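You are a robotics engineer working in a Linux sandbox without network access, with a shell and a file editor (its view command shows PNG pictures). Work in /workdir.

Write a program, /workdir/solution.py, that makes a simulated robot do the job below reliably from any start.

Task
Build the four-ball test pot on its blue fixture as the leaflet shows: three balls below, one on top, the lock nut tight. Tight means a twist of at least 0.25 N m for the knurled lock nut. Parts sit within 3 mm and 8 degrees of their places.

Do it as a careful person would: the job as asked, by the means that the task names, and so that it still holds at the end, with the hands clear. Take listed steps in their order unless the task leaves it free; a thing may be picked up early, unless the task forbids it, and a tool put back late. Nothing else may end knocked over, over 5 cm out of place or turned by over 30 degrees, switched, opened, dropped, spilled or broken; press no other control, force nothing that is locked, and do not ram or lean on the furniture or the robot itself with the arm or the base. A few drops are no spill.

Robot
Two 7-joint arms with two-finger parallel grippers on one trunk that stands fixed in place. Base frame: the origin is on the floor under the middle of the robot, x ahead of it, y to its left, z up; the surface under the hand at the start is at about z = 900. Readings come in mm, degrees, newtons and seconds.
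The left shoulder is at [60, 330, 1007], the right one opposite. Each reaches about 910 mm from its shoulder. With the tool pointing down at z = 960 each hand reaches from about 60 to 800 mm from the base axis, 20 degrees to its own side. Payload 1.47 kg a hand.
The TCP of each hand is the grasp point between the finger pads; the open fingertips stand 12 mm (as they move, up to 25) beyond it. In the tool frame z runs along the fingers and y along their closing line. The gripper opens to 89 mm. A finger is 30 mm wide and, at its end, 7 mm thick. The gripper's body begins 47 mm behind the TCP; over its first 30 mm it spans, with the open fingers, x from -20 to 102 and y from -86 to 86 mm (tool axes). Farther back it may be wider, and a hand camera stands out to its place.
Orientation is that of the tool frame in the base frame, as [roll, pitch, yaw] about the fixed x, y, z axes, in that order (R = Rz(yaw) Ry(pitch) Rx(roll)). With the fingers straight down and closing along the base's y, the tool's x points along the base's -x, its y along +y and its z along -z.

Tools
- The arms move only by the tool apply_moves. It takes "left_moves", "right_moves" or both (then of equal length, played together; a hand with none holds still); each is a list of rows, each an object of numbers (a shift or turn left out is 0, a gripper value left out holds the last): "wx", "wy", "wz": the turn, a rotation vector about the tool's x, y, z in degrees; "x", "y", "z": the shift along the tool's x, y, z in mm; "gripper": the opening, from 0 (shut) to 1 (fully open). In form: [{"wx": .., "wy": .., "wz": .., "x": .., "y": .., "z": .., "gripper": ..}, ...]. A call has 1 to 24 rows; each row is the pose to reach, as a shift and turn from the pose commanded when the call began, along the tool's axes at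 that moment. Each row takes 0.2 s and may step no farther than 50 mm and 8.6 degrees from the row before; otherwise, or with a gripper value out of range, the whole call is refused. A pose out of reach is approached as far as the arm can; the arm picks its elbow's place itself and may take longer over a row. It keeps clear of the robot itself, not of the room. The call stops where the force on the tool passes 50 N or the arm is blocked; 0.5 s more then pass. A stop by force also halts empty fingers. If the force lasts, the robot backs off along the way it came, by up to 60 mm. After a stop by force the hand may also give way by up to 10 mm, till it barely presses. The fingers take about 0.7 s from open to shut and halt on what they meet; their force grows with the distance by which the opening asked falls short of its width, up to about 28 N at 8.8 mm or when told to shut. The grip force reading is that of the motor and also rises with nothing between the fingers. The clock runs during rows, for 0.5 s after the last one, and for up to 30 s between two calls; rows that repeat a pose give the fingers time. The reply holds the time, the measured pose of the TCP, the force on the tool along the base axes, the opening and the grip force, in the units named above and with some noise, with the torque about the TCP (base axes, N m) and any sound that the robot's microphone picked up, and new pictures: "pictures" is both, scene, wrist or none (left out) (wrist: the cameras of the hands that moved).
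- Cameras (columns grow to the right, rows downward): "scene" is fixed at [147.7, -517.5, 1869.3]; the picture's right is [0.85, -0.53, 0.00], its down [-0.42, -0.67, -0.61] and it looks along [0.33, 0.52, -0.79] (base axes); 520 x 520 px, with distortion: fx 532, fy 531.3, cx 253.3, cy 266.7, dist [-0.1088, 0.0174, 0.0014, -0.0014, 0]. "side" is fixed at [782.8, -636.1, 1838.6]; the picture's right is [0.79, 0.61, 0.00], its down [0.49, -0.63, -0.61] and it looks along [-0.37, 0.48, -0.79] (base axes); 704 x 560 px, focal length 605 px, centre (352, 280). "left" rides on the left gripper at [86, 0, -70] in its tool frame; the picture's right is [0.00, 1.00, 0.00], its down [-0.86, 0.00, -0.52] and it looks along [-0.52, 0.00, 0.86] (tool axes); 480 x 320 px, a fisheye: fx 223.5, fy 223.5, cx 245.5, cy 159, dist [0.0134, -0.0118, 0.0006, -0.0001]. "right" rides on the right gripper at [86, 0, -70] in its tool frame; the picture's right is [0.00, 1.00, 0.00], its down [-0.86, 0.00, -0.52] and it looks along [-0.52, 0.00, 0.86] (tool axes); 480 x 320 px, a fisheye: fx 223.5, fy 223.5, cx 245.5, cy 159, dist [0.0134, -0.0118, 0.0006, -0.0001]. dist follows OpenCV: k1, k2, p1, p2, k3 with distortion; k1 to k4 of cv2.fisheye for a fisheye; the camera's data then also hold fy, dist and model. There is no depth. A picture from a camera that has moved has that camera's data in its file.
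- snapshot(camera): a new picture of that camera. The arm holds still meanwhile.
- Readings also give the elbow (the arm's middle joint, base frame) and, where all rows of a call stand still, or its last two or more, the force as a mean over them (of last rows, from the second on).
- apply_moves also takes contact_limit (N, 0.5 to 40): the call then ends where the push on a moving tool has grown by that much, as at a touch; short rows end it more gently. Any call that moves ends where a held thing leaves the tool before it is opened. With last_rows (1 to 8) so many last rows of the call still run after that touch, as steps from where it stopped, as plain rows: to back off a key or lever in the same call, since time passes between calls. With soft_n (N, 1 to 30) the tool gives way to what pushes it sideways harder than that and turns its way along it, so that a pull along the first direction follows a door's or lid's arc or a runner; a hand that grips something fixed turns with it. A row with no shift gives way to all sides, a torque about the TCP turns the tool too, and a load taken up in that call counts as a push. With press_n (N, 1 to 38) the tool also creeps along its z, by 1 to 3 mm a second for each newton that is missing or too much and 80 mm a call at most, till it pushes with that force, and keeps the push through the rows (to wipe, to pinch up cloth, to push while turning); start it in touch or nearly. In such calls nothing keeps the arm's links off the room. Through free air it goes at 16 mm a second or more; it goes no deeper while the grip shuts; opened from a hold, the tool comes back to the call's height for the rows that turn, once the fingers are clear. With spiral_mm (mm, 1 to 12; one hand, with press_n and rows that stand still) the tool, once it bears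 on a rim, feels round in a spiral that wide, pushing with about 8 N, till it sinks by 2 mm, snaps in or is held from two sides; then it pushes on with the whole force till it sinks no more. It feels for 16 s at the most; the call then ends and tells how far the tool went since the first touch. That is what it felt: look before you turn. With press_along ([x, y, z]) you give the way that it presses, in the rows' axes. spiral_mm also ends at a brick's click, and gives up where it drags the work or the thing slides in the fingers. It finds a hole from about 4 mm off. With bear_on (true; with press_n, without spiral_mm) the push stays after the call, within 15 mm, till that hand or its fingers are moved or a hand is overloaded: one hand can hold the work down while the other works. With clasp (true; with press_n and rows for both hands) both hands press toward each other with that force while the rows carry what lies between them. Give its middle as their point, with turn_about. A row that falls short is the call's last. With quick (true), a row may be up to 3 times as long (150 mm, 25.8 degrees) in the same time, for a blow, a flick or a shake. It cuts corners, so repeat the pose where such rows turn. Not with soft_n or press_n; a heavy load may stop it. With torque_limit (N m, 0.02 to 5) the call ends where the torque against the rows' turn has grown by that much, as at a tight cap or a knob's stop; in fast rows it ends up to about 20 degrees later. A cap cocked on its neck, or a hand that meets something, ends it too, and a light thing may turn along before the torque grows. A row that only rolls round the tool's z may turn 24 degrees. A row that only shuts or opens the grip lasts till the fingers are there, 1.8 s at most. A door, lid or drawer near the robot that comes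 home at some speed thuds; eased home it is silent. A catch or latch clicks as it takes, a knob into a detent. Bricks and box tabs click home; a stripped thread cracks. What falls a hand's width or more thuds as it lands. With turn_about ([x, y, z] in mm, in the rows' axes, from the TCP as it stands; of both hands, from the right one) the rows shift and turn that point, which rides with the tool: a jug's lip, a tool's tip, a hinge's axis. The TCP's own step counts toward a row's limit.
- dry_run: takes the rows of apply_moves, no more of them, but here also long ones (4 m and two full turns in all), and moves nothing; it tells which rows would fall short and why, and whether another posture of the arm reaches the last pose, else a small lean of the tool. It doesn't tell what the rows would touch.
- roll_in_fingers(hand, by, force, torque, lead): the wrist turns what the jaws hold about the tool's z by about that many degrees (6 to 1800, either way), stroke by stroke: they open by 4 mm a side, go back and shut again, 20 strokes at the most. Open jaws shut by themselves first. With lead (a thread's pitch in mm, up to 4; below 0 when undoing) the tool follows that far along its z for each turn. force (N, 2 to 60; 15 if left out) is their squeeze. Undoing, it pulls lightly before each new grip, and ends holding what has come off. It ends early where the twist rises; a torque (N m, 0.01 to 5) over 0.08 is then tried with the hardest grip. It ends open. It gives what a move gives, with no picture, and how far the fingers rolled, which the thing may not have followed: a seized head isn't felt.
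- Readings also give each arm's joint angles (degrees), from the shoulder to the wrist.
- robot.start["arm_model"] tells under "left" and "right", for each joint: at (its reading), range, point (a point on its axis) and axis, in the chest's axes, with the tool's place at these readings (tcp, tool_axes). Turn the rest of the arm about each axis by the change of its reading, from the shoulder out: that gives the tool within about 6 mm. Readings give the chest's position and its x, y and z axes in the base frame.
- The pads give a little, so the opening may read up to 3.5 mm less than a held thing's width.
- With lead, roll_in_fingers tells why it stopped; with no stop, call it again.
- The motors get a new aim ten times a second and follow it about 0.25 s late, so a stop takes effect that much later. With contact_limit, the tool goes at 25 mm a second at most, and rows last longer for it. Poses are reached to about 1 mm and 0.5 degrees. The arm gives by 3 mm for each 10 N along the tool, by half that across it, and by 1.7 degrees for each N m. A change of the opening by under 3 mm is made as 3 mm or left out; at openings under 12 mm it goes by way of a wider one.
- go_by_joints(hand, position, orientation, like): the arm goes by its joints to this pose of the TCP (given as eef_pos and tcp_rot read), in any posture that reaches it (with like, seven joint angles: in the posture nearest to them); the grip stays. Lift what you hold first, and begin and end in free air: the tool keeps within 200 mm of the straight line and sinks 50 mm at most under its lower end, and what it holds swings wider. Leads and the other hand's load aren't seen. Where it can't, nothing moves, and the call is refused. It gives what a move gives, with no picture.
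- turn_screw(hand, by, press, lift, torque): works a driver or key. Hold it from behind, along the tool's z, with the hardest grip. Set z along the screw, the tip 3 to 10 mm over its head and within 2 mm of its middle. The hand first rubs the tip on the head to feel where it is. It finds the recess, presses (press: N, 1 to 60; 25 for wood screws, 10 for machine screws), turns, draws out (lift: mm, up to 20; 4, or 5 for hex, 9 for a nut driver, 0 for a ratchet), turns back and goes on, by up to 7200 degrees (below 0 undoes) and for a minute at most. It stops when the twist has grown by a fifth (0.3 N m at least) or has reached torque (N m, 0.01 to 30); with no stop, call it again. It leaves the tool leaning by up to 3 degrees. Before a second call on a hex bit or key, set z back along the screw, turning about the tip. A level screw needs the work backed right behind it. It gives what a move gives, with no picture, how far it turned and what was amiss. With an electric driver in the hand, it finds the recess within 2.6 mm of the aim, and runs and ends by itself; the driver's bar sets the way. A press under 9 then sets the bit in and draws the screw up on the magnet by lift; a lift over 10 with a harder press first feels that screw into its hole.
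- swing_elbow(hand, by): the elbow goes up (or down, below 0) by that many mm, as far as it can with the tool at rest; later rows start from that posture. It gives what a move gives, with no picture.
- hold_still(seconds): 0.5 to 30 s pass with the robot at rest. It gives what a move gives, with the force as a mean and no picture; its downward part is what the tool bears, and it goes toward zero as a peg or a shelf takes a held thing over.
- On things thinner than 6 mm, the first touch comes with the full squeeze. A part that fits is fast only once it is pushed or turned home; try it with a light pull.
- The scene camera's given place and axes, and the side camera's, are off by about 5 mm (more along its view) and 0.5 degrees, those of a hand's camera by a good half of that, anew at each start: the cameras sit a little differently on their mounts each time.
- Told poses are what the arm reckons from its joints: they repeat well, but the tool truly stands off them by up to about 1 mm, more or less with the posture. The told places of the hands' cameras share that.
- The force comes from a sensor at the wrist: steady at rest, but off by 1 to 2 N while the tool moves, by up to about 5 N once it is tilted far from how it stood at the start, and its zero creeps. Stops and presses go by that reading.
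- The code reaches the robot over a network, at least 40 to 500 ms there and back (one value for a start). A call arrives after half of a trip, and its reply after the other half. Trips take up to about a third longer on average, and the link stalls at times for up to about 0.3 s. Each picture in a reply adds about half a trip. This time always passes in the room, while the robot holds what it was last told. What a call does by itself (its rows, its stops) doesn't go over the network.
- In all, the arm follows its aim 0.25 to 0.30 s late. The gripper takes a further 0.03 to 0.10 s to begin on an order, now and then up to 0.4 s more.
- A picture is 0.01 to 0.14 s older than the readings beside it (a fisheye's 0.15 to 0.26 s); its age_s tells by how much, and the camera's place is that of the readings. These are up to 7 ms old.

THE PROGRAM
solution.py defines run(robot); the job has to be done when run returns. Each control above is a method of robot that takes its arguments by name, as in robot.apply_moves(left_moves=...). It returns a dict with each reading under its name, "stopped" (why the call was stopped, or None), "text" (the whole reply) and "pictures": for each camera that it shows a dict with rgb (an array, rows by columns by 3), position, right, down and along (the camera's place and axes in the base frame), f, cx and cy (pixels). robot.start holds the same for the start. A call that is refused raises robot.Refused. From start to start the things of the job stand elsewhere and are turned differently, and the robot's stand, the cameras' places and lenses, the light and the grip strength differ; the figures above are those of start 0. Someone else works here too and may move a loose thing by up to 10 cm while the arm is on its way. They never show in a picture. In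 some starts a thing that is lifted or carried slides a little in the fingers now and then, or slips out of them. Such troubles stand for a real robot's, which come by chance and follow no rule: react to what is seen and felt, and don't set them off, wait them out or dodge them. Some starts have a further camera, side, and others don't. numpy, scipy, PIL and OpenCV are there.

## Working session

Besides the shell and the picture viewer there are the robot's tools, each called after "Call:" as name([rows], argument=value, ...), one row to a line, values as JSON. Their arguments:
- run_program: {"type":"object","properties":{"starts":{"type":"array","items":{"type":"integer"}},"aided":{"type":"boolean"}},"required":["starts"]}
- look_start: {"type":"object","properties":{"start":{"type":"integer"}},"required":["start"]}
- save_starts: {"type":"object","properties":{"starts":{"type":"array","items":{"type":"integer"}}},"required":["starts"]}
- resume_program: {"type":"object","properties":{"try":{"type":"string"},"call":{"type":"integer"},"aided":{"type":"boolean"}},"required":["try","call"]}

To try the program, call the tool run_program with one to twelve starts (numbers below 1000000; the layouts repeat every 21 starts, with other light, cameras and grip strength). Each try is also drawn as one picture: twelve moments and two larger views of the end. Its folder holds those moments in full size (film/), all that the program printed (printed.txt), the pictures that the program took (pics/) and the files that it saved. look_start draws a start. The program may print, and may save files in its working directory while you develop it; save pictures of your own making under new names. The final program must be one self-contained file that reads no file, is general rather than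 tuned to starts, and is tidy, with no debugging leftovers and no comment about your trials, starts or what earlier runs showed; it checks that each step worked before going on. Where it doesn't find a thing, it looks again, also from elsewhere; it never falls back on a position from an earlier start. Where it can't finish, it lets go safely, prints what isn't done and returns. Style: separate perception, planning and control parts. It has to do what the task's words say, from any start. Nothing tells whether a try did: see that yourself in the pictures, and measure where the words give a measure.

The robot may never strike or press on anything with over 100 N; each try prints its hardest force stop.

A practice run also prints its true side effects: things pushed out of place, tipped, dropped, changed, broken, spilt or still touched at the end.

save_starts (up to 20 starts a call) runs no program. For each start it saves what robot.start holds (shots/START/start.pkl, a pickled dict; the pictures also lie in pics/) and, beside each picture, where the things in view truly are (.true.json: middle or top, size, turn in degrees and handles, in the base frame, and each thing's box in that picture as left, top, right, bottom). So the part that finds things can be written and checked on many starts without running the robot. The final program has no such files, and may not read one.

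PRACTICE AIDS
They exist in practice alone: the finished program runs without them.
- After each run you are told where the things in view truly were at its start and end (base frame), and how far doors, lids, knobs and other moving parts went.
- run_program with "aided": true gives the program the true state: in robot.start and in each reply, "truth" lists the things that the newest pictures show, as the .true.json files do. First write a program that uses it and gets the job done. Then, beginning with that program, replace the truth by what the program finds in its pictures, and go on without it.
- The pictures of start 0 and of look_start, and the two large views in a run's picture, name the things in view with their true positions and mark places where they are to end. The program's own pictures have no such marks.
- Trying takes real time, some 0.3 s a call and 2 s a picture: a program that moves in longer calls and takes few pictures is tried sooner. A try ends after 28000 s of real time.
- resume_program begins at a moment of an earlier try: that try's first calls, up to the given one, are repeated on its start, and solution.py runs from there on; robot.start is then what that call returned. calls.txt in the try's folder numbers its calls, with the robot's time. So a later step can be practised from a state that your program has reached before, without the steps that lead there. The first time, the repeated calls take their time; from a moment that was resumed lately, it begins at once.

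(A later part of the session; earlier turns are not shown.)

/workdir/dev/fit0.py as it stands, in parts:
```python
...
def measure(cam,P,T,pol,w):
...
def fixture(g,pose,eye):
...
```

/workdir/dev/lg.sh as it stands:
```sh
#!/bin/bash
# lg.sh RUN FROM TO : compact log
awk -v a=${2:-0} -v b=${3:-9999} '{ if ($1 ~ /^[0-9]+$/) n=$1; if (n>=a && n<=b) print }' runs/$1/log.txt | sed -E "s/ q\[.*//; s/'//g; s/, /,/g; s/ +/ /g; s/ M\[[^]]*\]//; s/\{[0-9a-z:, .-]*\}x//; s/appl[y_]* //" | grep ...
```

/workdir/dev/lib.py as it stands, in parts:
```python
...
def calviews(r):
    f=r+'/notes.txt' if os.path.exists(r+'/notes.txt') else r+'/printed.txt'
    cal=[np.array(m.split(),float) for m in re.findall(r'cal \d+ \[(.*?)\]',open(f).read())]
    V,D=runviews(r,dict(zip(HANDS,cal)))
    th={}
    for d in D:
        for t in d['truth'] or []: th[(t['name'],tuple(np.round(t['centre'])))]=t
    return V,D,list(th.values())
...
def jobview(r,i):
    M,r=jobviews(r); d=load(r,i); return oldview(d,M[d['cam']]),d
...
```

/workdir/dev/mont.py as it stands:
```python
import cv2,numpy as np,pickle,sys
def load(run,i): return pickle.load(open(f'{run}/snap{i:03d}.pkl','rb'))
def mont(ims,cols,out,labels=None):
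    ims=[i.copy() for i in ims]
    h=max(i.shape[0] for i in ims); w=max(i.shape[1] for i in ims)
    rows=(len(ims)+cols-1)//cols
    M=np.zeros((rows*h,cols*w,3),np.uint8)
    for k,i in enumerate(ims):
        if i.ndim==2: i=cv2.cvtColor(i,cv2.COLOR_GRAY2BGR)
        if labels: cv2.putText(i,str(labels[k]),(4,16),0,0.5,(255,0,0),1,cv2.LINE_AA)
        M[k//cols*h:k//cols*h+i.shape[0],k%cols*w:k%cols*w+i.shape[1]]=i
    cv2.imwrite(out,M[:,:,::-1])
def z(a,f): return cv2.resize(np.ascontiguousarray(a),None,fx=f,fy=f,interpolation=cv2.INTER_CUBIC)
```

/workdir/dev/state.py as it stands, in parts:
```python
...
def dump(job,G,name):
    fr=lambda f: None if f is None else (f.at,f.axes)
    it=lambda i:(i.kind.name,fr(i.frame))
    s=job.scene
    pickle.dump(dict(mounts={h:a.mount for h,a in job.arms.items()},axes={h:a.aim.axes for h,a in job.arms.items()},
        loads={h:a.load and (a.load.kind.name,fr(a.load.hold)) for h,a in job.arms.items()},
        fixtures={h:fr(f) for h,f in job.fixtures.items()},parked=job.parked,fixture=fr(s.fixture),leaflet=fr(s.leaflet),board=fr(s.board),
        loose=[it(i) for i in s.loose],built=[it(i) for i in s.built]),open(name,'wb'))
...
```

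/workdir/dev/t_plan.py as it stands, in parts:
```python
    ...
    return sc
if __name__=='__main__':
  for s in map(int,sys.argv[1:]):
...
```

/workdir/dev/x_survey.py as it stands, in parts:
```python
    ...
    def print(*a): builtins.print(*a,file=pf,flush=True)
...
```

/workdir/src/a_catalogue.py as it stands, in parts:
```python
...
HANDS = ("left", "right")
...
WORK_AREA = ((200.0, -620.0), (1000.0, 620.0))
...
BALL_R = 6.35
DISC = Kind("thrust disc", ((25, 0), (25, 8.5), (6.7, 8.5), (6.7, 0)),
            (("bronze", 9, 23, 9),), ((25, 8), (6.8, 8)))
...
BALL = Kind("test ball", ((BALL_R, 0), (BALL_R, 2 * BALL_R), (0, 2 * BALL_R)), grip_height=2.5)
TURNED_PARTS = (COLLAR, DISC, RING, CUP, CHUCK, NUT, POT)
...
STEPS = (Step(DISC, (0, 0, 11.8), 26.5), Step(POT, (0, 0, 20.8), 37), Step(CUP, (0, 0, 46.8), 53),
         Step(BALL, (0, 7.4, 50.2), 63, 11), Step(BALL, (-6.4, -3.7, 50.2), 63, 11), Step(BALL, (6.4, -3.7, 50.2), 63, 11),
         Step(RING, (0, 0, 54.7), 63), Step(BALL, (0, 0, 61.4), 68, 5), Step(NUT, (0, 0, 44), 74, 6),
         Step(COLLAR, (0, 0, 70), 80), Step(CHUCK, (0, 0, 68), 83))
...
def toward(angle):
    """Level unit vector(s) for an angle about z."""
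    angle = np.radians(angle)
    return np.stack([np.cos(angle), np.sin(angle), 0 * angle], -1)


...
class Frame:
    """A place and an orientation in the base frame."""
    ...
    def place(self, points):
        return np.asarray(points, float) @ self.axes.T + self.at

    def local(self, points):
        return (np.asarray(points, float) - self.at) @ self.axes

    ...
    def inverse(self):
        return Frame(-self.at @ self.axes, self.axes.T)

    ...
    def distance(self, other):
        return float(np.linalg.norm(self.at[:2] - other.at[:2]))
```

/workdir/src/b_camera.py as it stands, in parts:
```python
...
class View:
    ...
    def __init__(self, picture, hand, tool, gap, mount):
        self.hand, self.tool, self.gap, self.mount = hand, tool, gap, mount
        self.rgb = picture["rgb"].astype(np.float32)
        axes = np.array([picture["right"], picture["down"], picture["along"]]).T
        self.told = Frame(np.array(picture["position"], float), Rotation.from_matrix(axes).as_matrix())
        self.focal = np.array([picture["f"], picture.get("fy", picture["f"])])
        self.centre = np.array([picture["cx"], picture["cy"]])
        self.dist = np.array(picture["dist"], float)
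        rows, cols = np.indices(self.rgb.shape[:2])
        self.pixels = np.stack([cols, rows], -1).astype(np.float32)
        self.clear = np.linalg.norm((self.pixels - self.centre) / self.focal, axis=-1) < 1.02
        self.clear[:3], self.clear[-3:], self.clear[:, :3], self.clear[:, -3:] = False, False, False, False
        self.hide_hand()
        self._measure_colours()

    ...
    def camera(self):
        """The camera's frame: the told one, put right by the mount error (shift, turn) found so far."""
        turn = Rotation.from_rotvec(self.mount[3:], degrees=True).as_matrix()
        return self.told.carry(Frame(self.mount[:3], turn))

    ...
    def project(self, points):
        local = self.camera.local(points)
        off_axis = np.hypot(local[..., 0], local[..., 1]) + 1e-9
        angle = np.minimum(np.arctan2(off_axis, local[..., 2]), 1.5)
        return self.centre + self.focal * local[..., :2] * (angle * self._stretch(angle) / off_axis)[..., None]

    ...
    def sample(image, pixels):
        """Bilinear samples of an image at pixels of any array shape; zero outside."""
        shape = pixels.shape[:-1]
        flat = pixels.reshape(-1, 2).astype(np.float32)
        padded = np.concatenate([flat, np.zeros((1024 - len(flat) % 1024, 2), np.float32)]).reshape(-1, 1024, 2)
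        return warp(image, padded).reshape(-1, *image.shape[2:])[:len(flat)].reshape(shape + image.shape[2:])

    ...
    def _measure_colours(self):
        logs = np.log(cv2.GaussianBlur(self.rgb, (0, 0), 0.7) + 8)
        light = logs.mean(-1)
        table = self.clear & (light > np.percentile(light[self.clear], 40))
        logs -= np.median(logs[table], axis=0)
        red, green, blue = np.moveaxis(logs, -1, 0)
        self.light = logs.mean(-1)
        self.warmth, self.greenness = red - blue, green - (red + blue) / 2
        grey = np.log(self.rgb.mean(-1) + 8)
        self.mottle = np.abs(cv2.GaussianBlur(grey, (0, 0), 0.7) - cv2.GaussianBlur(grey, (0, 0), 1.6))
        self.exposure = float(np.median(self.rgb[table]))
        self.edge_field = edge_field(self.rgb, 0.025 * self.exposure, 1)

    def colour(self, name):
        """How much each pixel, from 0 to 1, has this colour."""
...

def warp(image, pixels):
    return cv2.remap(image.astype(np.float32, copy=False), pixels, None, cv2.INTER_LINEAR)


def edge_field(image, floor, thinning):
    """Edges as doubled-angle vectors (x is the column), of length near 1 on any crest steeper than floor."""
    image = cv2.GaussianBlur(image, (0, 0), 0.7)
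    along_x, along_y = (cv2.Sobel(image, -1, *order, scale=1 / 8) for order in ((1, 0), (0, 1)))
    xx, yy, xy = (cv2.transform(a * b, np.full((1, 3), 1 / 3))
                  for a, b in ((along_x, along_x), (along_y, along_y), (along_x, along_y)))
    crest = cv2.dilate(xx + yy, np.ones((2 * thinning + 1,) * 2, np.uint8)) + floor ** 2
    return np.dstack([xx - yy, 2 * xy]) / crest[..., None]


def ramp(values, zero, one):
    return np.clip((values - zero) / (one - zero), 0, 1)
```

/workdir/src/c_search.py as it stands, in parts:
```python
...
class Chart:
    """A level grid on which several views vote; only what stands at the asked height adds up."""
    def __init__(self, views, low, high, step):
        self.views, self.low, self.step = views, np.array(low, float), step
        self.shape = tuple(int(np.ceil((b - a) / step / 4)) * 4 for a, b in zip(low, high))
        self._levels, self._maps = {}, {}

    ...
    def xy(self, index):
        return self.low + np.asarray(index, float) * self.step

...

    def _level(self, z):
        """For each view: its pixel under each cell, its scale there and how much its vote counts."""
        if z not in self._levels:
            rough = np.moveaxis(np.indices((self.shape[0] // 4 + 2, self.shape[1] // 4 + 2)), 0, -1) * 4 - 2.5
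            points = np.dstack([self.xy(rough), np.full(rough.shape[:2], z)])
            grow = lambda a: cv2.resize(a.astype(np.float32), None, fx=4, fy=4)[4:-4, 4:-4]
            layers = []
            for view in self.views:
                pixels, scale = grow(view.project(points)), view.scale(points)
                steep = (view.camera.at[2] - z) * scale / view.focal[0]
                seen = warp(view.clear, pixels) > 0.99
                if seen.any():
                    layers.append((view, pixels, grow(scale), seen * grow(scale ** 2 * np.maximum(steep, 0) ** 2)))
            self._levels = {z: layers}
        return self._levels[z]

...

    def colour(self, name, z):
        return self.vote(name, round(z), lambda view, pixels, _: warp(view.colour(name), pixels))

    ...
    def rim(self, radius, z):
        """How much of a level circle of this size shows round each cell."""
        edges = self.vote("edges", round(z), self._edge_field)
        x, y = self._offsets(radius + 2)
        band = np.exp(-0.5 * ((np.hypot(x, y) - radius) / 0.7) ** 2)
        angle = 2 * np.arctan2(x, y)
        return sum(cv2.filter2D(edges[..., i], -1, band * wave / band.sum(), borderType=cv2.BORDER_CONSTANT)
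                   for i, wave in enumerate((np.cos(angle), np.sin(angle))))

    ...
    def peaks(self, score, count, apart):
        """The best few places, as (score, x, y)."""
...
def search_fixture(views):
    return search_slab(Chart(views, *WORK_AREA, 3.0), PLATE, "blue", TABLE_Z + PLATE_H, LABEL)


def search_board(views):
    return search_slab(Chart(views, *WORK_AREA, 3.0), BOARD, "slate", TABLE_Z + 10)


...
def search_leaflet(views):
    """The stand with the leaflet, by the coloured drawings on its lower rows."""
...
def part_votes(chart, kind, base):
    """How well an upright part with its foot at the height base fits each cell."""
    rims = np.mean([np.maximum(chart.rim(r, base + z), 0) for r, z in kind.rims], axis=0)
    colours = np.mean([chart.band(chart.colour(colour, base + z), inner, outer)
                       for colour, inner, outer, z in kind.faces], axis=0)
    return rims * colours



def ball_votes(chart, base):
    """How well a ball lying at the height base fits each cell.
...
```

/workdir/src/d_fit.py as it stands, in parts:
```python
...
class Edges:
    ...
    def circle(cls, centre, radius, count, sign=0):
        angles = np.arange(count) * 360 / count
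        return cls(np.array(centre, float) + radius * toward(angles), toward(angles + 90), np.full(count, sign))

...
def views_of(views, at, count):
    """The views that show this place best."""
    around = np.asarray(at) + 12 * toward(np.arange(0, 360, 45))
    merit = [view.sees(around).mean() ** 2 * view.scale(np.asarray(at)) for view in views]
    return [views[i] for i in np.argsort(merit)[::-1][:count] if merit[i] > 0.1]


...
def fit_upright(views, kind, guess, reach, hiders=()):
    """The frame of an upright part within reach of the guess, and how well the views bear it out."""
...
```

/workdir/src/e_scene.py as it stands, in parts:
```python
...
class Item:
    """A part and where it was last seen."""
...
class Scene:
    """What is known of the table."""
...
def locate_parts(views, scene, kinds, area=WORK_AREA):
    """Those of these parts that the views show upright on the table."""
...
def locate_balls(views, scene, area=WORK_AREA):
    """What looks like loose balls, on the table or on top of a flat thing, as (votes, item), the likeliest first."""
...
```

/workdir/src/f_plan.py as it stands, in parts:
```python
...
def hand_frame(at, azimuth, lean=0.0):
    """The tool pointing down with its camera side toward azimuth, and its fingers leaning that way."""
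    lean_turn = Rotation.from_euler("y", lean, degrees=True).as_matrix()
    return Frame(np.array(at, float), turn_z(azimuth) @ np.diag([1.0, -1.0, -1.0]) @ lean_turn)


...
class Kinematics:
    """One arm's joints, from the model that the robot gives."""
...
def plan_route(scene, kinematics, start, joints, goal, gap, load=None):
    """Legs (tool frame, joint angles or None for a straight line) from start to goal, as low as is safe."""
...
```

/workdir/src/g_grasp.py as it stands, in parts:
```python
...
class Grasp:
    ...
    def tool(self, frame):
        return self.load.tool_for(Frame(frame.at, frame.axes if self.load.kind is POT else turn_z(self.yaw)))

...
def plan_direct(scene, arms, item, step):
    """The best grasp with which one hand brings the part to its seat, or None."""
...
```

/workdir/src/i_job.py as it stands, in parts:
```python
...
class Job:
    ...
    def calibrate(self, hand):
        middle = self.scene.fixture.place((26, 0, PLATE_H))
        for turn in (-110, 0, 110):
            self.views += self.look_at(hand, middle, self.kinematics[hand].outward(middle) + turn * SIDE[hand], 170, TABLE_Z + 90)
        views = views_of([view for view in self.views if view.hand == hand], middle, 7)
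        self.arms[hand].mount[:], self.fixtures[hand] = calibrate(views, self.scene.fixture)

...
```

```bash
cd /workdir; W=220 dev/lg.sh 017_start8 62 80; echo;  W=220 dev/lg.sh 017_start6 156 163; echo; grep "locate_balls" runs/017_*/log.txt | sed -E 's/ +/ /g; s/\. / /g; s/\.\]/]/g'
```

```text
62 134.1 l 1x{gripper: 0.81} > [593.0,416.4,965.6] [179.8,-0.2,131.8] g72.1 gf0.1 F[0.1,-0.1,-0.1] 
 # relocate ball pot [593.47 416.26 900. ] -> [594.16 417.55 900. ] yaw 132.5 true-est [-0.18 1.47 0. ] tilt 0 yaw 135.0
64 137.6 l 13x{x: 0.17,y: 1.59,z: 37.62,wz: -0.5} {contact_limit: 3.0} > [594.5,417.5,927.7] [179.9,-0.2,132.3] g72.1 gf0.1 F[0.0,-0.1,0.1] 
65 138.9 l 1x{gripper: 0.0} > [594.7,417.4,928.0] [179.8,-0.2,132.2] g54.1 gf28.0 F[1.2,0.5,0.0] 
66 140.0 l 2x{z: -20.0} > [594.3,417.7,947.3] [179.9,-0.2,132.3] g54.1 gf27.6 F[0.2,0.0,-5.3] 
 # INHAND ball pot [ 1.78 -1.64 0.45] tilt 0 z 19
68 141.5 l 2x{z: -44.29} > [593.8,417.9,992.0] [179.9,-0.2,132.3] g54.1 gf28.1 F[0.4,0.0,-5.5] 
69 146.1 l 20x{x: -154.43,y: -145.99,z: 0.04,wz: 159.05} > [590.8,204.4,992.4] [-179.9,0.0,-26.6] g54.1 gf27.9 F[-0.1,-0.5,-5.0] 
70 148.8 l 8x{x: 36.63,y: 76.24,z: 0.26,wz: 63.62} > [590.0,120.9,992.2] [-180.0,-0.3,-90.0] g53.7 gf27.2 F[-0.1,-0.1,-5.4] 
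71 149.6 l 1x{x: 0.32,y: 0.26,z: 20.15} > [589.6,120.0,972.3] [-180.0,-0.3,-90.0] g53.7 gf27.6 F[-0.1,0.0,-5.0] 
 # INHAND ball pot [ 0.42 -3.4 3.5 ] tilt 3 z 44
73 152.0 l 9x{x: -0.13,y: 0.06,z: 25.9} {contact_limit: 3.0} > [590.3,121.2,955.7] [179.9,-0.2,-90.0] g53.7 gf27.3 F[0.1,0.2,-5.2] stopped in row 8 (left hand): the force on the tool changed by as much as was asked; the 
74 161.1 l 6x{} {press_n: 10,press_along: [-0.0,-0.0,0.9999999999999999],spiral_mm: 3} > [588.1,122.3,952.6] [-177.7,-0.8,-93.2] g53.7 gf28.0 F[0.6,0.7,-1.0] stopped in row 6 (left hand): it sank and bears again,or is he
 # TROUBLE the ball pot does not go home

156 265.1 r 2x{x: 0.1,y: -0.02,z: 61.98} > [635.9,-108.7,955.9] [179.9,-0.1,21.0] g20.8 gf0.0 F[-0.6,0.1,-0.1] 
157 266.4 r 1x{gripper: 0.7} > [636.1,-109.0,956.0] [179.9,-0.2,21.0] g62.0 gf0.1 F[-0.6,0.0,0.2] 
 # relocate clamp ring [ 636.07 -108.79 900. ] -> [ 636.06 -109.61 900. ] yaw 0.0 true-est [-1.06 -0.39 -0.5 ] tilt 0
159 269.3 r 10x{x: -0.24,y: 0.7,z: 29.64} {contact_limit: 3.0} > [636.0,-109.8,926.6] [179.9,-0.1,21.0] g62.0 gf0.0 F[-0.6,-0.1,0.2] 
160 271.0 r 1x{gripper: 0.0} > [636.3,-109.3,926.9] [179.9,-0.1,21.0] g43.6 gf28.1 F[-0.6,0.1,0.3] 
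161 272.1 r 2x{z: -20.0} > [636.2,-109.3,947.4] [179.9,-0.2,21.0] g37.6 gf1.9 F[-0.6,0.0,0.3] 
 # TROUBLE the clamp ring has left the fingers
162 275.7 hold_ r {seconds: 3} > [636.2,-109.3,947.2] [179.9,-0.2,21.0] g0.0 gf22.5 F[-0.8,0.0,0.3] 
163 277.2 r 1x{gripper: 1.0} > [636.2,-109.3,947.2] [179.9,-0.2,21.0] g88.8 gf0.0 F[-0.8,-0.2,0.3] 

runs/017_start14/log.txt: # locate_balls 0.54[ 682 -174 900] 0.54[ 635 -220 900] 0.52[ 508 -383 900] 0.42[ 810 -239 900] 0.18[646 529 900] 0.15[674 5 912]
runs/017_start2/log.txt: # locate_balls 0.30[ 722 -426 900] 0.30[ 680 -215 900] 0.29[ 670 -431 900] 0.24[468 -28 900] 0.15[596 475 900] 0.14[647 193 900]
runs/017_start3/log.txt: # locate_balls 0.72[ 574 -120 912] 0.54[ 580 -342 900] 0.45[ 762 -305 900] 0.39[ 674 -341 900] 0.18[596 475 900] 0.15[ 498 -474 900]
runs/017_start4/log.txt: # locate_balls 0.46[ 622 -398 900] 0.39[ 556 -422 900] 0.38[628 -50 900] 0.30[ 669 -117 912] 0.19[ 425 -228 900] 0.17[698 475 900]
runs/017_start6/log.txt: # locate_balls 0.41[ 640 -129 911] 0.29[490 -83 900] 0.26[ 557 -282 900] 0.23[ 588 -262 900] 0.12[561 42 912] 0.12[558 105 912]
runs/017_start7/log.txt: # locate_balls 0.62[584 -65 900] 0.51[390 -52 900] 0.42[ 611 -250 900] 0.35[562 133 900] 0.14[556 105 912] 0.14[622 105 912]
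runs/017_start8/log.txt: # locate_balls 0.64[572 -0 900] 0.55[522 -6 900] 0.30[722 46 900] 0.30[526 182 900] 0.16[556 155 912] 0.12[558 92 912]
runs/017_start9/log.txt: # locate_balls 0.29[470 188 900] 0.24[780 -18 900] 0.16[392 148 900] 0.13[557 205 912] 0.13[539 252 900] 0.12[623 204 912]
```

```bash
cd /workdir; tail -4 runs/017_start7/calls.txt; cat runs/017_start7/printed.txt; ls -la runs/017_start7 | grep -v snap; df -h /workdir /tmp | cat; free -m; du -sh runs; cat /sys/fs/cgroup/memory.max /sys/fs/cgroup/memory.peak /sys/fs/cgroup/memory.events 2>/dev/null; dmesg 2>/dev/null | tail -3
```

```text
47 84.3 s snapshot
48 104.7 s apply_moves
49 106.2 s apply_moves
50 107.2 s apply_moves
total 13524
drwxr-xr-x  4 agent agent    4096 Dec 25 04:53 .
drwxr-xr-x 50 agent agent    4096 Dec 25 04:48 ..
-rw-r--r--  1 agent agent    1052 Jan  1  1970 calls.txt
drwxr-xr-x  2 agent agent    4096 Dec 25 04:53 film
-rw-r--r--  1 agent agent  997820 Jan  1  1970 film.png
-rw-r--r--  1 agent agent    5029 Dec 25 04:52 log.txt
-rw-r--r--  1 agent agent     196 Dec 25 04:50 mount_left.pkl
-rw-r--r--  1 agent agent     196 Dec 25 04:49 mount_right.pkl
drwxr-xr-x  2 agent agent    4096 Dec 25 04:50 pics
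-rw-r--r--  1 agent agent       0 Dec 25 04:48 printed.txt
-rw-r--r--  1 agent agent   75664 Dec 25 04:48 solution.py
-rw-r--r--  1 agent agent 2922442 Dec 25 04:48 start.pkl
-rw-r--r--  1 agent agent    3166 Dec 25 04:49 state0.pkl
Filesystem      Size  Used Avail Use% Mounted on
/dev/vda        252G  3.2G   78G   4% /
/dev/vda        252G  3.2G   78G   4% /
               total        used        free      shared  buff/cache   available
Mem:            3984         327        3694          13         173        3657
Swap:              0           0           0
1010M	runs
```

```bash
cd /workdir; cat > dev/t_mem.py <<'EOF'
from lib import *
import resource
rss=lambda n: print(n,resource.getrusage(resource.RUSAGE_SELF).ru_maxrss//1024,'MB',round(time.process_time(),1),'s')
r='017_start9'; rss('start')
V=[jobview(r,i)[0] for i in range(20)]; rss('views')
sc=Scene(); _,sc.leaflet=search_leaflet(V); rss('leaflet')
_,sc.fixture=search_fixture(V); rss('fixture'); _,sc.board=search_board(V); rss('board')
sc.loose=locate_parts(V,sc,TURNED_PARTS); rss('parts')
b=locate_balls(V,sc); rss('balls')
st=pickle.load(open(f'runs/{r}/start.pkl','rb')); arms={h:Kinematics(st,h) for h in HANDS}
plan_direct(sc,arms,[i for i in sc.loose if i.kind is DISC][0],STEPS[0]); rss('plan')
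k=arms['left']; g=hand_frame((600,200,980),0); s=hand_frame((300,450,1150),0)
plan_route(sc,k,s,k.inverse([s])[0][0],g,89); rss('route')
EOF
python3 dev/t_mem.py
```

```text
start 91 MB 0.8 s
views 257 MB 1.5 s
leaflet 328 MB 2.7 s
fixture 329 MB 3.7 s
board 329 MB 4.1 s
parts 584 MB 12.3 s
balls 584 MB 18.0 s
plan 584 MB 18.6 s
route 584 MB 18.7 s
```

```bash
cd /workdir; python3 - <<'EOF'
p='/workdir/src/c_search.py'; s=open(p).read()
a=s.index('    def _level(self, z):'); b=s.index('    def colour(self, name, z):')
s=s[:a]+'''    def _layers(self, z):
        """For each view: the window of cells that it sees, its pixel and scale there, and how much its vote counts."""
        if self._level != z:
            self._level, self._kept = z, []
            rough = np.moveaxis(np.indices((self.shape[0] // 4 + 2, self.shape[1] // 4 + 2)), 0, -1) * 4 - 2.5
            points = np.dstack([self.xy(rough), np.full(rough.shape[:2], z)])
            for view in self.views:
                pixels, scale = view.project(points), view.scale(points)
                weight = (max(view.camera.at[2] - z, 0) * scale ** 2 / view.focal[0]) ** 2
                rows, cols = np.nonzero(((view.sample(view.clear, pixels) > 0) & (weight > 0.02))[1:-1, 1:-1])
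                if len(rows):
                    block = np.s_[rows.min():rows.max() + 3, cols.min():cols.max() + 3]
                    pixels, scale, weight = (cv2.resize(a[block].astype(np.float32), None, fx=4, fy=4)[4:-4, 4:-4]
                                             for a in (pixels, scale, weight))
                    window = np.s_[4 * rows.min():4 * rows.max() + 4, 4 * cols.min():4 * cols.max() + 4]
                    self._kept.append((view, window, pixels, scale, weight * (warp(view.clear, pixels) > 0.99)))
        return self._kept

    def vote(self, name, z, measure, doubt=0.02, channels=1):
        """The weighted mean over the views of measure(view, pixels, scale); doubt is the weight of a vote for nothing."""
        if (name, z) not in self._maps:
            total, weights = np.zeros(self.shape + (channels,), np.float32), np.full(self.shape, doubt, np.float32)
            for view, window, pixels, scale, weight in self._layers(z):
                total[window] += np.atleast_3d(measure(view, pixels, scale)) * weight[..., None]
                weights[window] += weight
            self._maps[name, z] = np.squeeze(total / weights[..., None])
        return self._maps[name, z]

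'''+s[b:]
s=s.replace("self._levels, self._maps = {}, {}","self._level, self._kept, self._maps = None, [], {}")
s=s.replace('self.vote("edges", round(z), self._edge_field)','self.vote("edges", round(z), self._edge_field, channels=2)')
s=s.replace("    return rims * colours\n\n\n\n","    return rims * colours\n\n\n")
open(p,'w').write(s)
p='/workdir/src/b_camera.py'; s=open(p).read()
s=s.replace('''        self.pixels = np.stack([cols, rows], -1).astype(np.float32)
        self.clear = np.linalg.norm((self.pixels - self.centre) / self.focal, axis=-1) < 1.02''','''        self.clear = np.linalg.norm((np.dstack([cols, rows]) - self.centre) / self.focal, axis=-1) < 1.02''')
open(p,'w').write(s)
EOF
grep -n "\.pixels" src/*.py; python3 dev/t_mem.py; cat > dev/t_b.py <<'EOF'
from lib import *
r=sys.argv[1]; st=pickle.load(open(f'runs/{r}/start.pkl','rb'))
V=[jobview(r,i)[0] for i in range(20)]; ims=[]
for t in st['truth']:
    if t['name']=='steel test ball':
        c=np.array(t['centre'],float)
        vs=views_of(V,c,7)
        for v in vs+[vs[-1]]*(7-len(vs)):
            u,w=v.project(c); ims.append(zoom(cv2.getRectSubPix(v.rgb,(36,36),(float(u),float(w))).clip(0,255).astype(np.uint8),4))
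mont(ims,7,'v/b.png')
EOF
python3 dev/t_b.py 017_start9
```

```text
start 91 MB 0.7 s
views 229 MB 1.3 s
leaflet 234 MB 2.1 s
fixture 234 MB 3.0 s
board 234 MB 3.4 s
parts 348 MB 8.6 s
balls 348 MB 11.5 s
plan 348 MB 12.1 s
route 348 MB 12.1 s
```

View /workdir/v/b.png

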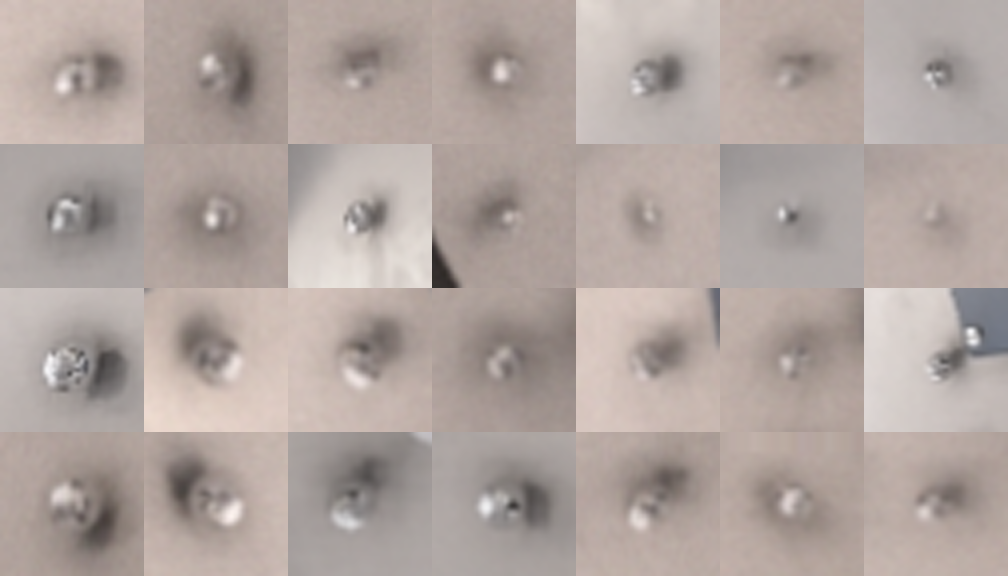

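```bash
cd /workdir; cat dev/t_loc.py | head -40; cat > dev/ds.py <<'EOF'
# survey data set: views, estimated scene, true balls
from lib import *
import state
RUNS=sorted(glob.glob('runs/009_*')+glob.glob('runs/010_*')+glob.glob('runs/012_*')+[r for r in glob.glob('runs/017_*') if not r.endswith(('start2','start4'))])
def survey(r):
    if '/009' in r or '/010' in r:
        V,D,T=calviews(r)
    else:
        log=open(r+'/log.txt').read(); n=len(re.findall(r' snap ',log[:log.index('locate_parts')]))
        VD=[jobview(r,i) for i in range(n)]; V=[v for v,_ in VD]; th={}
        for _,d in VD:
            for t in d['truth'] or []: th[(t['name'],tuple(np.round(t['centre'])))]=t
        T=list(th.values())
    f=r+'/scene.pkl'
    if not os.path.exists(f):
        sc=Scene(); _,sc.leaflet=search_leaflet(V); _,fx=search_fixture(V)
        vs=views_of([v for v in V if v.hand=='left'],fx.place((26,0,11)),7); _,sc.fixture=calibrate(vs,fx)
        _,sc.board=search_board(V); sc.loose=locate_parts(V,sc,TURNED_PARTS)
        pickle.dump(([(x.at,x.axes) for x in (sc.fixture,sc.leaflet,sc.board)],[(i.kind.name,i.frame.at,i.frame.axes) for i in sc.loose]),open(f,'wb'))
    a,b=pickle.load(open(f,'rb')); K={k.name:k for k in TURNED_PARTS}
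    sc=Scene(*[Frame(*x) for x in a]); sc.loose=[Item(K[n],Frame(at,ax)) for n,at,ax in b]
    balls=[]
    for t in T:
        if t['name']=='steel test ball' and all(np.linalg.norm(np.array(t['centre'])-b)>3 for b in balls): balls.append(np.array(t['centre'],float))
    return V,sc,np.array(balls)
if __name__=='__main__':
    for r in RUNS[int(sys.argv[1])::2]:
        V,sc,B=survey(r); print(r,len(V),len(sc.loose),len(B),flush=True)
EOF
export OMP_NUM_THREADS=1; (python3 dev/ds.py 0 > /tmp/a.txt & python3 dev/ds.py 1 > /tmp/b.txt; wait); cat /tmp/a.txt /tmp/b.txt | tr '\n' ';'
```

```text
from lib import *
from t_parts import truexy
for r in sys.argv[1:]:
    V,D,T=calviews(r); V=[v for v,d in zip(V,D) if d['tag']!='ball']; t0=time.time()
    sc=Scene(); sc.fixture=search_fixture(V)[1]; sc.leaflet=search_leaflet(V)[1]; sc.board=search_board(V)[1]
    c=sc.fixture.place((26,0,12)); vs=views_of(V,c,6); fo=lambda v:Frame.level(v[0],v[1],900,v[2])
    sc.fixture=fo(align(vs,PLATE,fo,(*sc.fixture.at[:2],sc.fixture.yaw),5.0,(8,5,3,2)))
    sc.loose=locate_parts(V,sc,TURNED_PARTS); t1=time.time()
    o=f"{len(sc.loose)} maxd {max(np.linalg.norm(i.frame.at[:2]-truexy(T,i.kind)[0]) for i in sc.loose):.1f} yaw {[round(float(wrap(i.frame.yaw-truexy(T,POT)[1])),1) for i in sc.loose if i.kind is POT]} "
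    balls=np.array([t['centre'] for t in T if t['name']=='steel test ball'])
    for s,i in locate_balls(V,sc)[:7]:
        p=i.frame.at; d=np.linalg.norm(balls-p-(0,0,6.35),axis=1).min(); u=p-sc.fixture.at
        o+=f" *{s:.2f}d{d:.0f}" if d<6 else f" {s:.2f}({u[0]:.0f},{u[1]:.0f},{u[2]:.0f})"
    print(r[-2:],o,round(t1-t0),round(time.time()-t1),flush=True)
runs/009_start0 22 7 4;runs/009_start17 22 7 4;runs/010_start22 24 7 4;runs/010_start24 24 7 4;runs/010_start26 23 7 4;runs/010_start28 24 7 4;runs/010_start30 24 7 4;runs/010_start33 24 7 4;runs/012_start1 20 7 4;runs/012_start12 20 7 4;runs/017_start14 20 7 4;runs/017_start6 20 7 4;runs/017_start8 20 7 4;runs/009_start11 22 7 4;runs/009_start4 22 5 4;runs/010_start23 24 7 4;runs/010_start25 24 7 4;runs/010_start27 24 7 4;runs/010_start29 24 7 4;runs/010_start31 24 7 4;runs/010_start34 24 7 4;runs/012_start10 20 7 4;runs/012_start2 20 7 4;runs/017_start3 20 7 4;runs/017_start7 20 7 4;runs/017_start9 20 7 4;
```

```bash
cd /workdir; cat > dev/t_ball.py <<'EOF'
from ds import *
import lib
def ball_votes(chart, base):
    ways = toward(np.arange(0, 360, 30))[:, :2].astype(np.float32)
    def evidence(view, pixels, scale):
        if not hasattr(view,'tex'):
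            grey = np.log(view.rgb.mean(-1) + 8)
            view.tex=cv2.GaussianBlur(np.abs(cv2.GaussianBlur(grey, (0, 0), 0.8) - cv2.GaussianBlur(grey, (0, 0), 2.2)),(0,0),0.8)
        around = lambda image, far, some: [warp(image, pixels + (far * BALL_R * scale)[..., None] * way) for way in some]
        looks = np.dstack([view.light, view.tex, np.hypot(view.warmth, 2 * view.greenness)])
        light, mottle, colour = cv2.split(sum(around(looks, 0.6, ways[::2]) + around(looks, 0.3, ways[1::4])) / 9)
        lighter = sum(np.tanh((light - shade) / 0.08) for shade in around(view.light, 1.25, ways)) / len(ways)
        outside=np.median(around(view.tex, 2.3, ways[:10:2]), axis=0)
        rough=mottle/(mottle+1.0*outside+0.006)
        return np.dstack([ramp(lighter,-0.4,0.8)*ramp(rough,0.5,0.8),ramp(lighter,0,0.8)*ramp(rough,0.45,0.75),ramp(rough,0.5,0.85)]) * (ramp(light, -0.75, -0.45) * ramp(colour, 0.26, 0.12))[...,None]
    return cv2.GaussianBlur(chart.vote("ball", base + 1.2 * BALL_R, evidence, 0.3,3), (0, 0), 1.0 / chart.step)
for r in RUNS[int(sys.argv[1])::2]:
    V,sc,B=survey(r); ch=Chart(V,*WORK_AREA,1.5); M=ball_votes(ch,900); o=r[5:].replace('start','')
    for k in range(3):
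        tr=[];fa=[];ds=[]
        for v,x,y in ch.peaks(M[...,k],60,12):
            p=np.array([x,y,906.3]); d=np.linalg.norm((B-p)[:,:2],axis=1).min(); u=p-sc.fixture.at
            if d<7: tr.append(v); ds.append(d)
            elif sc.distance(p)>BALL_R-2.5 and d>14 and np.hypot(*u[:2])<480: fa.append((v,round(u[0]),round(u[1]),round(float(sc.distance(p)))))
        n=(B[:,2]<910).sum(); tr=(tr+[0]*4)[:n]
        o+=f" | {min(tr):.2f} d{max(ds[:n]):.0f} {max(fa)[0]:.2f} {max(fa)[1:] if k==0 else ''}"
    print(o,flush=True)
EOF
export OMP_NUM_THREADS=1; (python3 dev/t_ball.py 0 > /tmp/a.txt & python3 dev/t_ball.py 1 > /tmp/b.txt; wait); cat /tmp/a.txt /tmp/b.txt
```

```text
009_0 | 0.76 d2 0.37 (-50, -278, 8) | 0.68 d2 0.29  | 0.90 d4 0.70 
009_11 | 0.66 d4 0.25 (-109, -96, 4) | 0.54 d4 0.20  | 0.87 d3 0.86 
009_4 | 0.69 d3 0.43 (161, 90, 22) | 0.58 d3 0.46  | 0.84 d2 0.86 
010_23 | 0.57 d2 0.24 (-10, -179, 5) | 0.46 d2 0.19  | 0.91 d2 0.79 
010_25 | 0.55 d4 0.33 (-265, -148, 7) | 0.38 d2 0.27  | 0.90 d3 0.91 
010_27 | 0.69 d2 0.26 (-76, -239, 7) | 0.60 d3 0.20  | 0.89 d1 0.80 
010_29 | 0.42 d2 0.32 (19, 326, 6) | 0.33 d2 0.30  | 0.91 d2 0.80 
010_31 | 0.64 d3 0.25 (303, 248, 28) | 0.51 d3 0.20  | 0.86 d3 0.77 
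010_34 | 0.75 d2 0.24 (-65, -418, 17) | 0.67 d2 0.22  | 0.91 d2 0.76 
012_10 | 0.42 d6 0.28 (153, -219, 5) | 0.24 d5 0.24  | 0.76 d4 0.76 
012_2 | 0.50 d3 0.28 (-17, -195, 7) | 0.36 d3 0.23  | 0.71 d3 0.73 
017_3 | 0.70 d1 0.39 (-91, -395, 16) | 0.65 d1 0.36  | 0.77 d3 0.81 Traceback (most recent call last):
  File "/workdir/dev/t_ball.py", line 26, in <module>
    o+=f" | {min(tr):.2f} d{max(ds[:n]):.0f} {max(fa)[0]:.2f} {max(fa)[1:] if k==0 else ''}"
                                              ~~~^^^^
ValueError: max() iterable argument is empty
Traceback (most recent call last):
  File "/workdir/dev/t_ball.py", line 26, in <module>
    o+=f" | {min(tr):.2f} d{max(ds[:n]):.0f} {max(fa)[0]:.2f} {max(fa)[1:] if k==0 else ''}"
                                              ~~~^^^^
ValueError: max() iterable argument is empty
```

```bash
cd /workdir; python3 - <<'EOF'
p='/workdir/src/c_search.py'; s=open(p).read()
a=s.index('def ball_votes(')
s=s[:a]+'''def ball_votes(chart, base):
    """How well a ball lying at the height base fits each cell.

    A mirror ball is a mottled, colourless spot on smooth ground, lighter than the shade round it.
    """
    ways = toward(np.arange(0, 360, 30))[:, :2].astype(np.float32)

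    def evidence(view, pixels, scale):
        around = lambda image, far, some: [warp(image, pixels + (far * BALL_R * scale)[..., None] * way) for way in some]
        looks = np.dstack([view.light, view.mottle, np.hypot(view.warmth, 2 * view.greenness)])
        light, mottle, colour = cv2.split(sum(around(looks, 0.6, ways[::2]) + around(looks, 0.3, ways[1::4])) / 9)
        lighter = sum(np.tanh((light - shade) / 0.08) for shade in around(view.light, 1.25, ways)) / len(ways)
        rougher = mottle / (mottle + np.median(around(view.mottle, 2.3, ways[:10:2]), axis=0) + 0.006)
        return ramp(lighter, -0.4, 0.8) * ramp(rougher, 0.5, 0.8) * ramp(light, -0.75, -0.45) * ramp(colour, 0.26, 0.12)

    return cv2.GaussianBlur(chart.vote("ball", base + 1.2 * BALL_R, evidence, 0.3), (0, 0), 1.0 / chart.step)
'''
open(p,'w').write(s)
p='/workdir/src/b_camera.py'; s=open(p).read()
s=s.replace('''        grey = np.log(self.rgb.mean(-1) + 8)
        self.mottle = np.abs(cv2.GaussianBlur(grey, (0, 0), 0.7) - cv2.GaussianBlur(grey, (0, 0), 1.6))
''','''        grey = np.log(self.rgb.mean(-1) + 8)
        self.mottle = blur(np.abs(blur(grey, 0.8) - blur(grey, 2.2)), 0.8)
''')
s=s.replace("np.log(cv2.GaussianBlur(self.rgb, (0, 0), 0.7) + 8)","np.log(blur(self.rgb, 0.7) + 8)").replace("image = cv2.GaussianBlur(image, (0, 0), 0.7)","image = blur(image, 0.7)")
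s=s.replace('def warp(image','''def blur(image, sigma):
    return cv2.GaussianBlur(image, (0, 0), sigma)


def warp(image''')
open(p,'w').write(s)
p='/workdir/src/c_search.py'; s=open(p).read()
s=s.replace('cv2.GaussianBlur(chart.vote("ball", base + 1.2 * BALL_R, evidence, 0.3), (0, 0), 1.0 / chart.step)','blur(chart.vote("ball", base + 1.2 * BALL_R, evidence, 0.3), 1.0 / chart.step)')
open(p,'w').write(s)
EOF
cat > dev/t_ball.py <<'EOF'
from ds import *
for r in RUNS[int(sys.argv[1])::2]:
    V,sc,B=survey(r); o=r[5:].replace('start','')
    for s,i in locate_balls(V,sc)[:6]:
        p=i.frame.at; d=np.linalg.norm(B-p-(0,0,6.35),axis=1).min(); u=sc.fixture.local(p)
        o+=f" *{s:.2f}{'^' if p[2]>901 else ''}d{d:.0f}" if d<7 else f" {s:.2f}({u[0]:.0f},{u[1]:.0f},{u[2]:.0f})"
    print(o,flush=True)
EOF
export OMP_NUM_THREADS=1; (python3 dev/t_ball.py 0 > /tmp/a.txt & python3 dev/t_ball.py 1 > /tmp/b.txt; wait); cat /tmp/a.txt /tmp/b.txt
```

```text
009_0 *0.84d1 *0.82d2 *0.76d2 *0.69^d2 0.37(278,-51,-0) 0.25(-247,-68,-0)
009_17 *0.77d2 *0.72d3 *0.72d3 *0.61d2 0.29(-557,4,0) 0.25(139,59,0)
010_22 *0.88d1 *0.86d2 *0.84d1 *0.69d2 0.28(-186,-98,-0) 0.27(-556,4,-0)
010_24 *0.86d2 *0.78d2 *0.75d3 *0.73^d2 0.29(-556,6,-0) 0.26(371,-93,-0)
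010_26 *0.92^d1 *0.85d2 *0.83d3 *0.71d1 0.32(160,44,0) 0.28(-556,5,0)
010_28 *0.87d2 *0.83d2 *0.80d2 *0.66d4 0.27(19,-284,-0) 0.26(203,54,-0)
010_30 *0.78d3 *0.77d3 *0.75d1 *0.57d3 0.32(-257,18,0) 0.29(-266,30,0)
010_33 *0.91d1 *0.89d0 *0.87d1 *0.82d2 0.31(-336,212,0) 0.22(-35,-34,12)
012_1 *0.80d2 *0.76d2 *0.69d1 *0.59d3 0.28(193,67,-0) 0.27(-554,4,-0)
012_12 *0.65d3 *0.63d2 *0.60d1 *0.48d3 0.26(-234,32,-0) 0.25(-239,82,-0)
017_14 *0.83d1 *0.81d2 *0.73d2 *0.66d3 0.29(-558,5,0) 0.24(-557,21,0)
017_6 *0.60^d2 *0.56d1 *0.56d2 *0.53d1 0.28(-85,-10,0) 0.27(177,-92,0)
017_8 *0.87d1 *0.82d3 *0.66d7 *0.64d4 0.32(-332,9,0) 0.30(-334,-8,0)
009_11 *0.84d1 *0.82d1 *0.73d0 *0.66d4 0.20(238,-120,9) 0.20(28,-32,12)
009_4 *0.81d2 *0.80d2 *0.69d3 0.43(-90,161,-0) 0.39(-60,169,-0) 0.38(155,-272,-0)
010_23 *0.88d2 *0.78d1 *0.63d2 *0.57d2 0.28(-556,5,0) 0.24(179,-10,0)
010_25 *0.84d0 *0.83d0 *0.55d4 *0.39^d3 0.33(148,-265,-0) 0.33(-109,-135,-0)
010_27 *0.85d1 *0.85d2 *0.69d1 *0.63^d1 0.26(239,-75,0) 0.26(-82,-9,0)
010_29 *0.82d1 *0.76d2 *0.62d2 *0.42d2 0.32(-326,19,0) 0.31(-333,-8,0)
010_31 *0.88d1 *0.80d2 *0.80d2 *0.64d3 0.26(-555,4,0) 0.25(-248,302,0)
010_34 *0.87d2 *0.85d2 *0.82d2 *0.75d3 0.28(-554,5,0) 0.24(418,-64,0)
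012_10 *0.74d1 *0.73d1 *0.47d2 *0.42d6 0.28(219,153,0) 0.27(-554,5,0)
012_2 *0.63d3 *0.58d2 *0.53d2 *0.50d1 0.28(195,-16,0) 0.28(-555,4,0)
017_3 *0.80d1 *0.75^d0 *0.74d1 *0.70d1 0.39(395,-90,-0) 0.30(-555,4,-0)
017_7 *0.69d2 *0.66d6 *0.60d4 *0.44d4 0.18(-38,-33,12) 0.17(28,-31,12)
017_9 *0.63d4 *0.51d1 *0.48d5 *0.42d6 0.23(-46,10,12) 0.22(150,-118,9)
```

```bash
cd /workdir; cat > dev/t_hov.py <<'EOF'
from lib import *
def hovers(kind,pat='runs/01[27]_*'):
    for r in sorted(glob.glob(pat)):
        log=open(f'{r}/log.txt').read().split('\n')
        for k,l in enumerate(log):
            if f'relocate {kind.name}' in l and ' snap ' in log[k-1]:
                n=int(log[k-1].split('#')[-1]); v,d=jobview(r,n); g=np.array(re.search(r'\[(.*?)\]',l)[1].split(),float)
                yield r,n,v,d,g
if __name__=='__main__':
  E=[]
  for r,n,v,d,g in hovers(BALL):
    T=[np.array(t['centre'],float) for t in d['truth'] if t['name']=='steel test ball']
    c=min(T,key=lambda c:np.linalg.norm(c-g))
    ch=Chart.around([v],g,14,0.4); near=np.linalg.norm(ch.points(0)[...,:2]-g[:2],axis=-1)<10
    s,x,y=ch.peaks(ball_votes(ch,g[2])*near,1,1)[0]; f=Frame(np.array([x,y,g[2]]))
    e=((f.at-c)@v.tool.axes)[:2]
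    f2,sh=fit_upright([v],BALL,f,2.4); e2=((f2.at-c)@v.tool.axes)[:2]
    print(r[5:],n,f'{s:.2f}',e,f'{sh:.2f}',e2)
    if np.linalg.norm(e)<8: E.append([*e,*e2])
  print(np.mean(E,0),np.std(E,0))
EOF
python3 dev/t_hov.py
```

```text
012_start1 32 0.73 [1.25 0.42] 0.25 [1.61 1.51]
012_start1 36 0.74 [0.5  1.71] 0.39 [-0.22  1.22]
012_start1 40 0.47 [-8.17 -0.97] 0.14 [-7.5  1.3]
012_start2 32 0.64 [ 0.49 -0.13] 0.32 [-0.18 -0.34]
012_start2 36 0.70 [ 2.56 -1.14] 0.34 [ 0.64 -0.22]
012_start2 40 0.41 [1.27 0.23] 0.29 [-0.25  0.22]
017_start14 32 0.78 [0.42 1.15] 0.25 [1.79 0.15]
017_start14 36 0.79 [1.28 0.76] 0.37 [0.67 1.14]
017_start14 40 0.80 [1.6  1.35] 0.35 [0.52 0.86]
017_start14 48 0.83 [-1.06  0.52] 0.30 [-1.16  0.48]
017_start14 51 0.78 [-1.21  0.78] 0.40 [0.85 1.05]
017_start2 32 0.62 [ 0.21 -0.46] 0.29 [-0.73  0.43]
017_start2 36 0.60 [ 3.94 -0.04] 0.32 [0.9  0.45]
017_start2 40 0.54 [1.77 0.33] 0.35 [-0.54  0.54]
017_start2 48 0.65 [-0.94  0.43] 0.23 [-0.04  0.72]
017_start3 20 0.82 [-0.81 -0.26] 0.33 [ 0.05 -1.3 ]
017_start3 35 0.83 [ 1.01 -0.74] 0.39 [ 0.64 -0.2 ]
017_start3 39 0.75 [-0.72 -0.49] 0.28 [ 0.43 -0.18]
017_start3 43 0.69 [-0.6 -0.6] 0.26 [-0.11 -0.32]
017_start3 51 0.77 [-0.81 -0.81] 0.24 [-0.18 -0.21]
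017_start4 20 0.75 [-6.52 -5.63] 0.31 [-8.95 -5.75]
017_start4 38 0.78 [-1.15 -0.69] 0.25 [-0.04 -1.2 ]
017_start4 42 0.67 [-1.79 -1.29] 0.25 [-1.4  0.8]
017_start4 46 0.64 [ 1.13 -1.06] 0.21 [ 2.01 -1.41]
017_start4 57 0.80 [-1.41 -0.92] 0.24 [ 0.68 -0.87]
017_start6 20 0.51 [ 1.83 -0.23] 0.28 [0.49 0.48]
017_start6 35 0.47 [ 0.02 -0.01] 0.30 [1.34 0.07]
017_start6 39 0.50 [-0.59 -0.37] 0.17 [-0.01  1.45]
017_start6 43 0.54 [-0.34  0.24] 0.25 [0.9  0.34]
017_start9 20 0.57 [27.19 35.  ] 0.36 [25.34 32.4 ]
[ 0.29 -0.05  0.32  0.21] [1.35 0.76 0.81 0.78]
```

```bash
cd /workdir; cat > dev/t_b.py <<'EOF'
from t_hov import *
ims=[]
for r,n,v,d,g in hovers(BALL):
    if (r[5:],n) in (('012_start1',40),('017_start4',20),('017_start9',20),('017_start2',36),('017_start6',20),('017_start3',20)):
        T=[np.array(t['centre'],float) for t in d['truth'] if t['name']=='steel test ball']
        c=min(T,key=lambda c:np.linalg.norm(c-g)); u,w=v.project(g+(0,0,6.35))
        im=zoom(cv2.getRectSubPix(v.rgb,(70,70),(float(u),float(w))).clip(0,255).astype(np.uint8),5)
        p=(v.project(c)-(u,w)+35)*5; cv2.circle(im,tuple(int(a) for a in p),int(6.35*5*v.scale(c)),(255,0,0),1); ims.append(im)
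mont(ims,3,'v/b.png')
EOF
python3 dev/t_b.py
```

```text
(no output)
```

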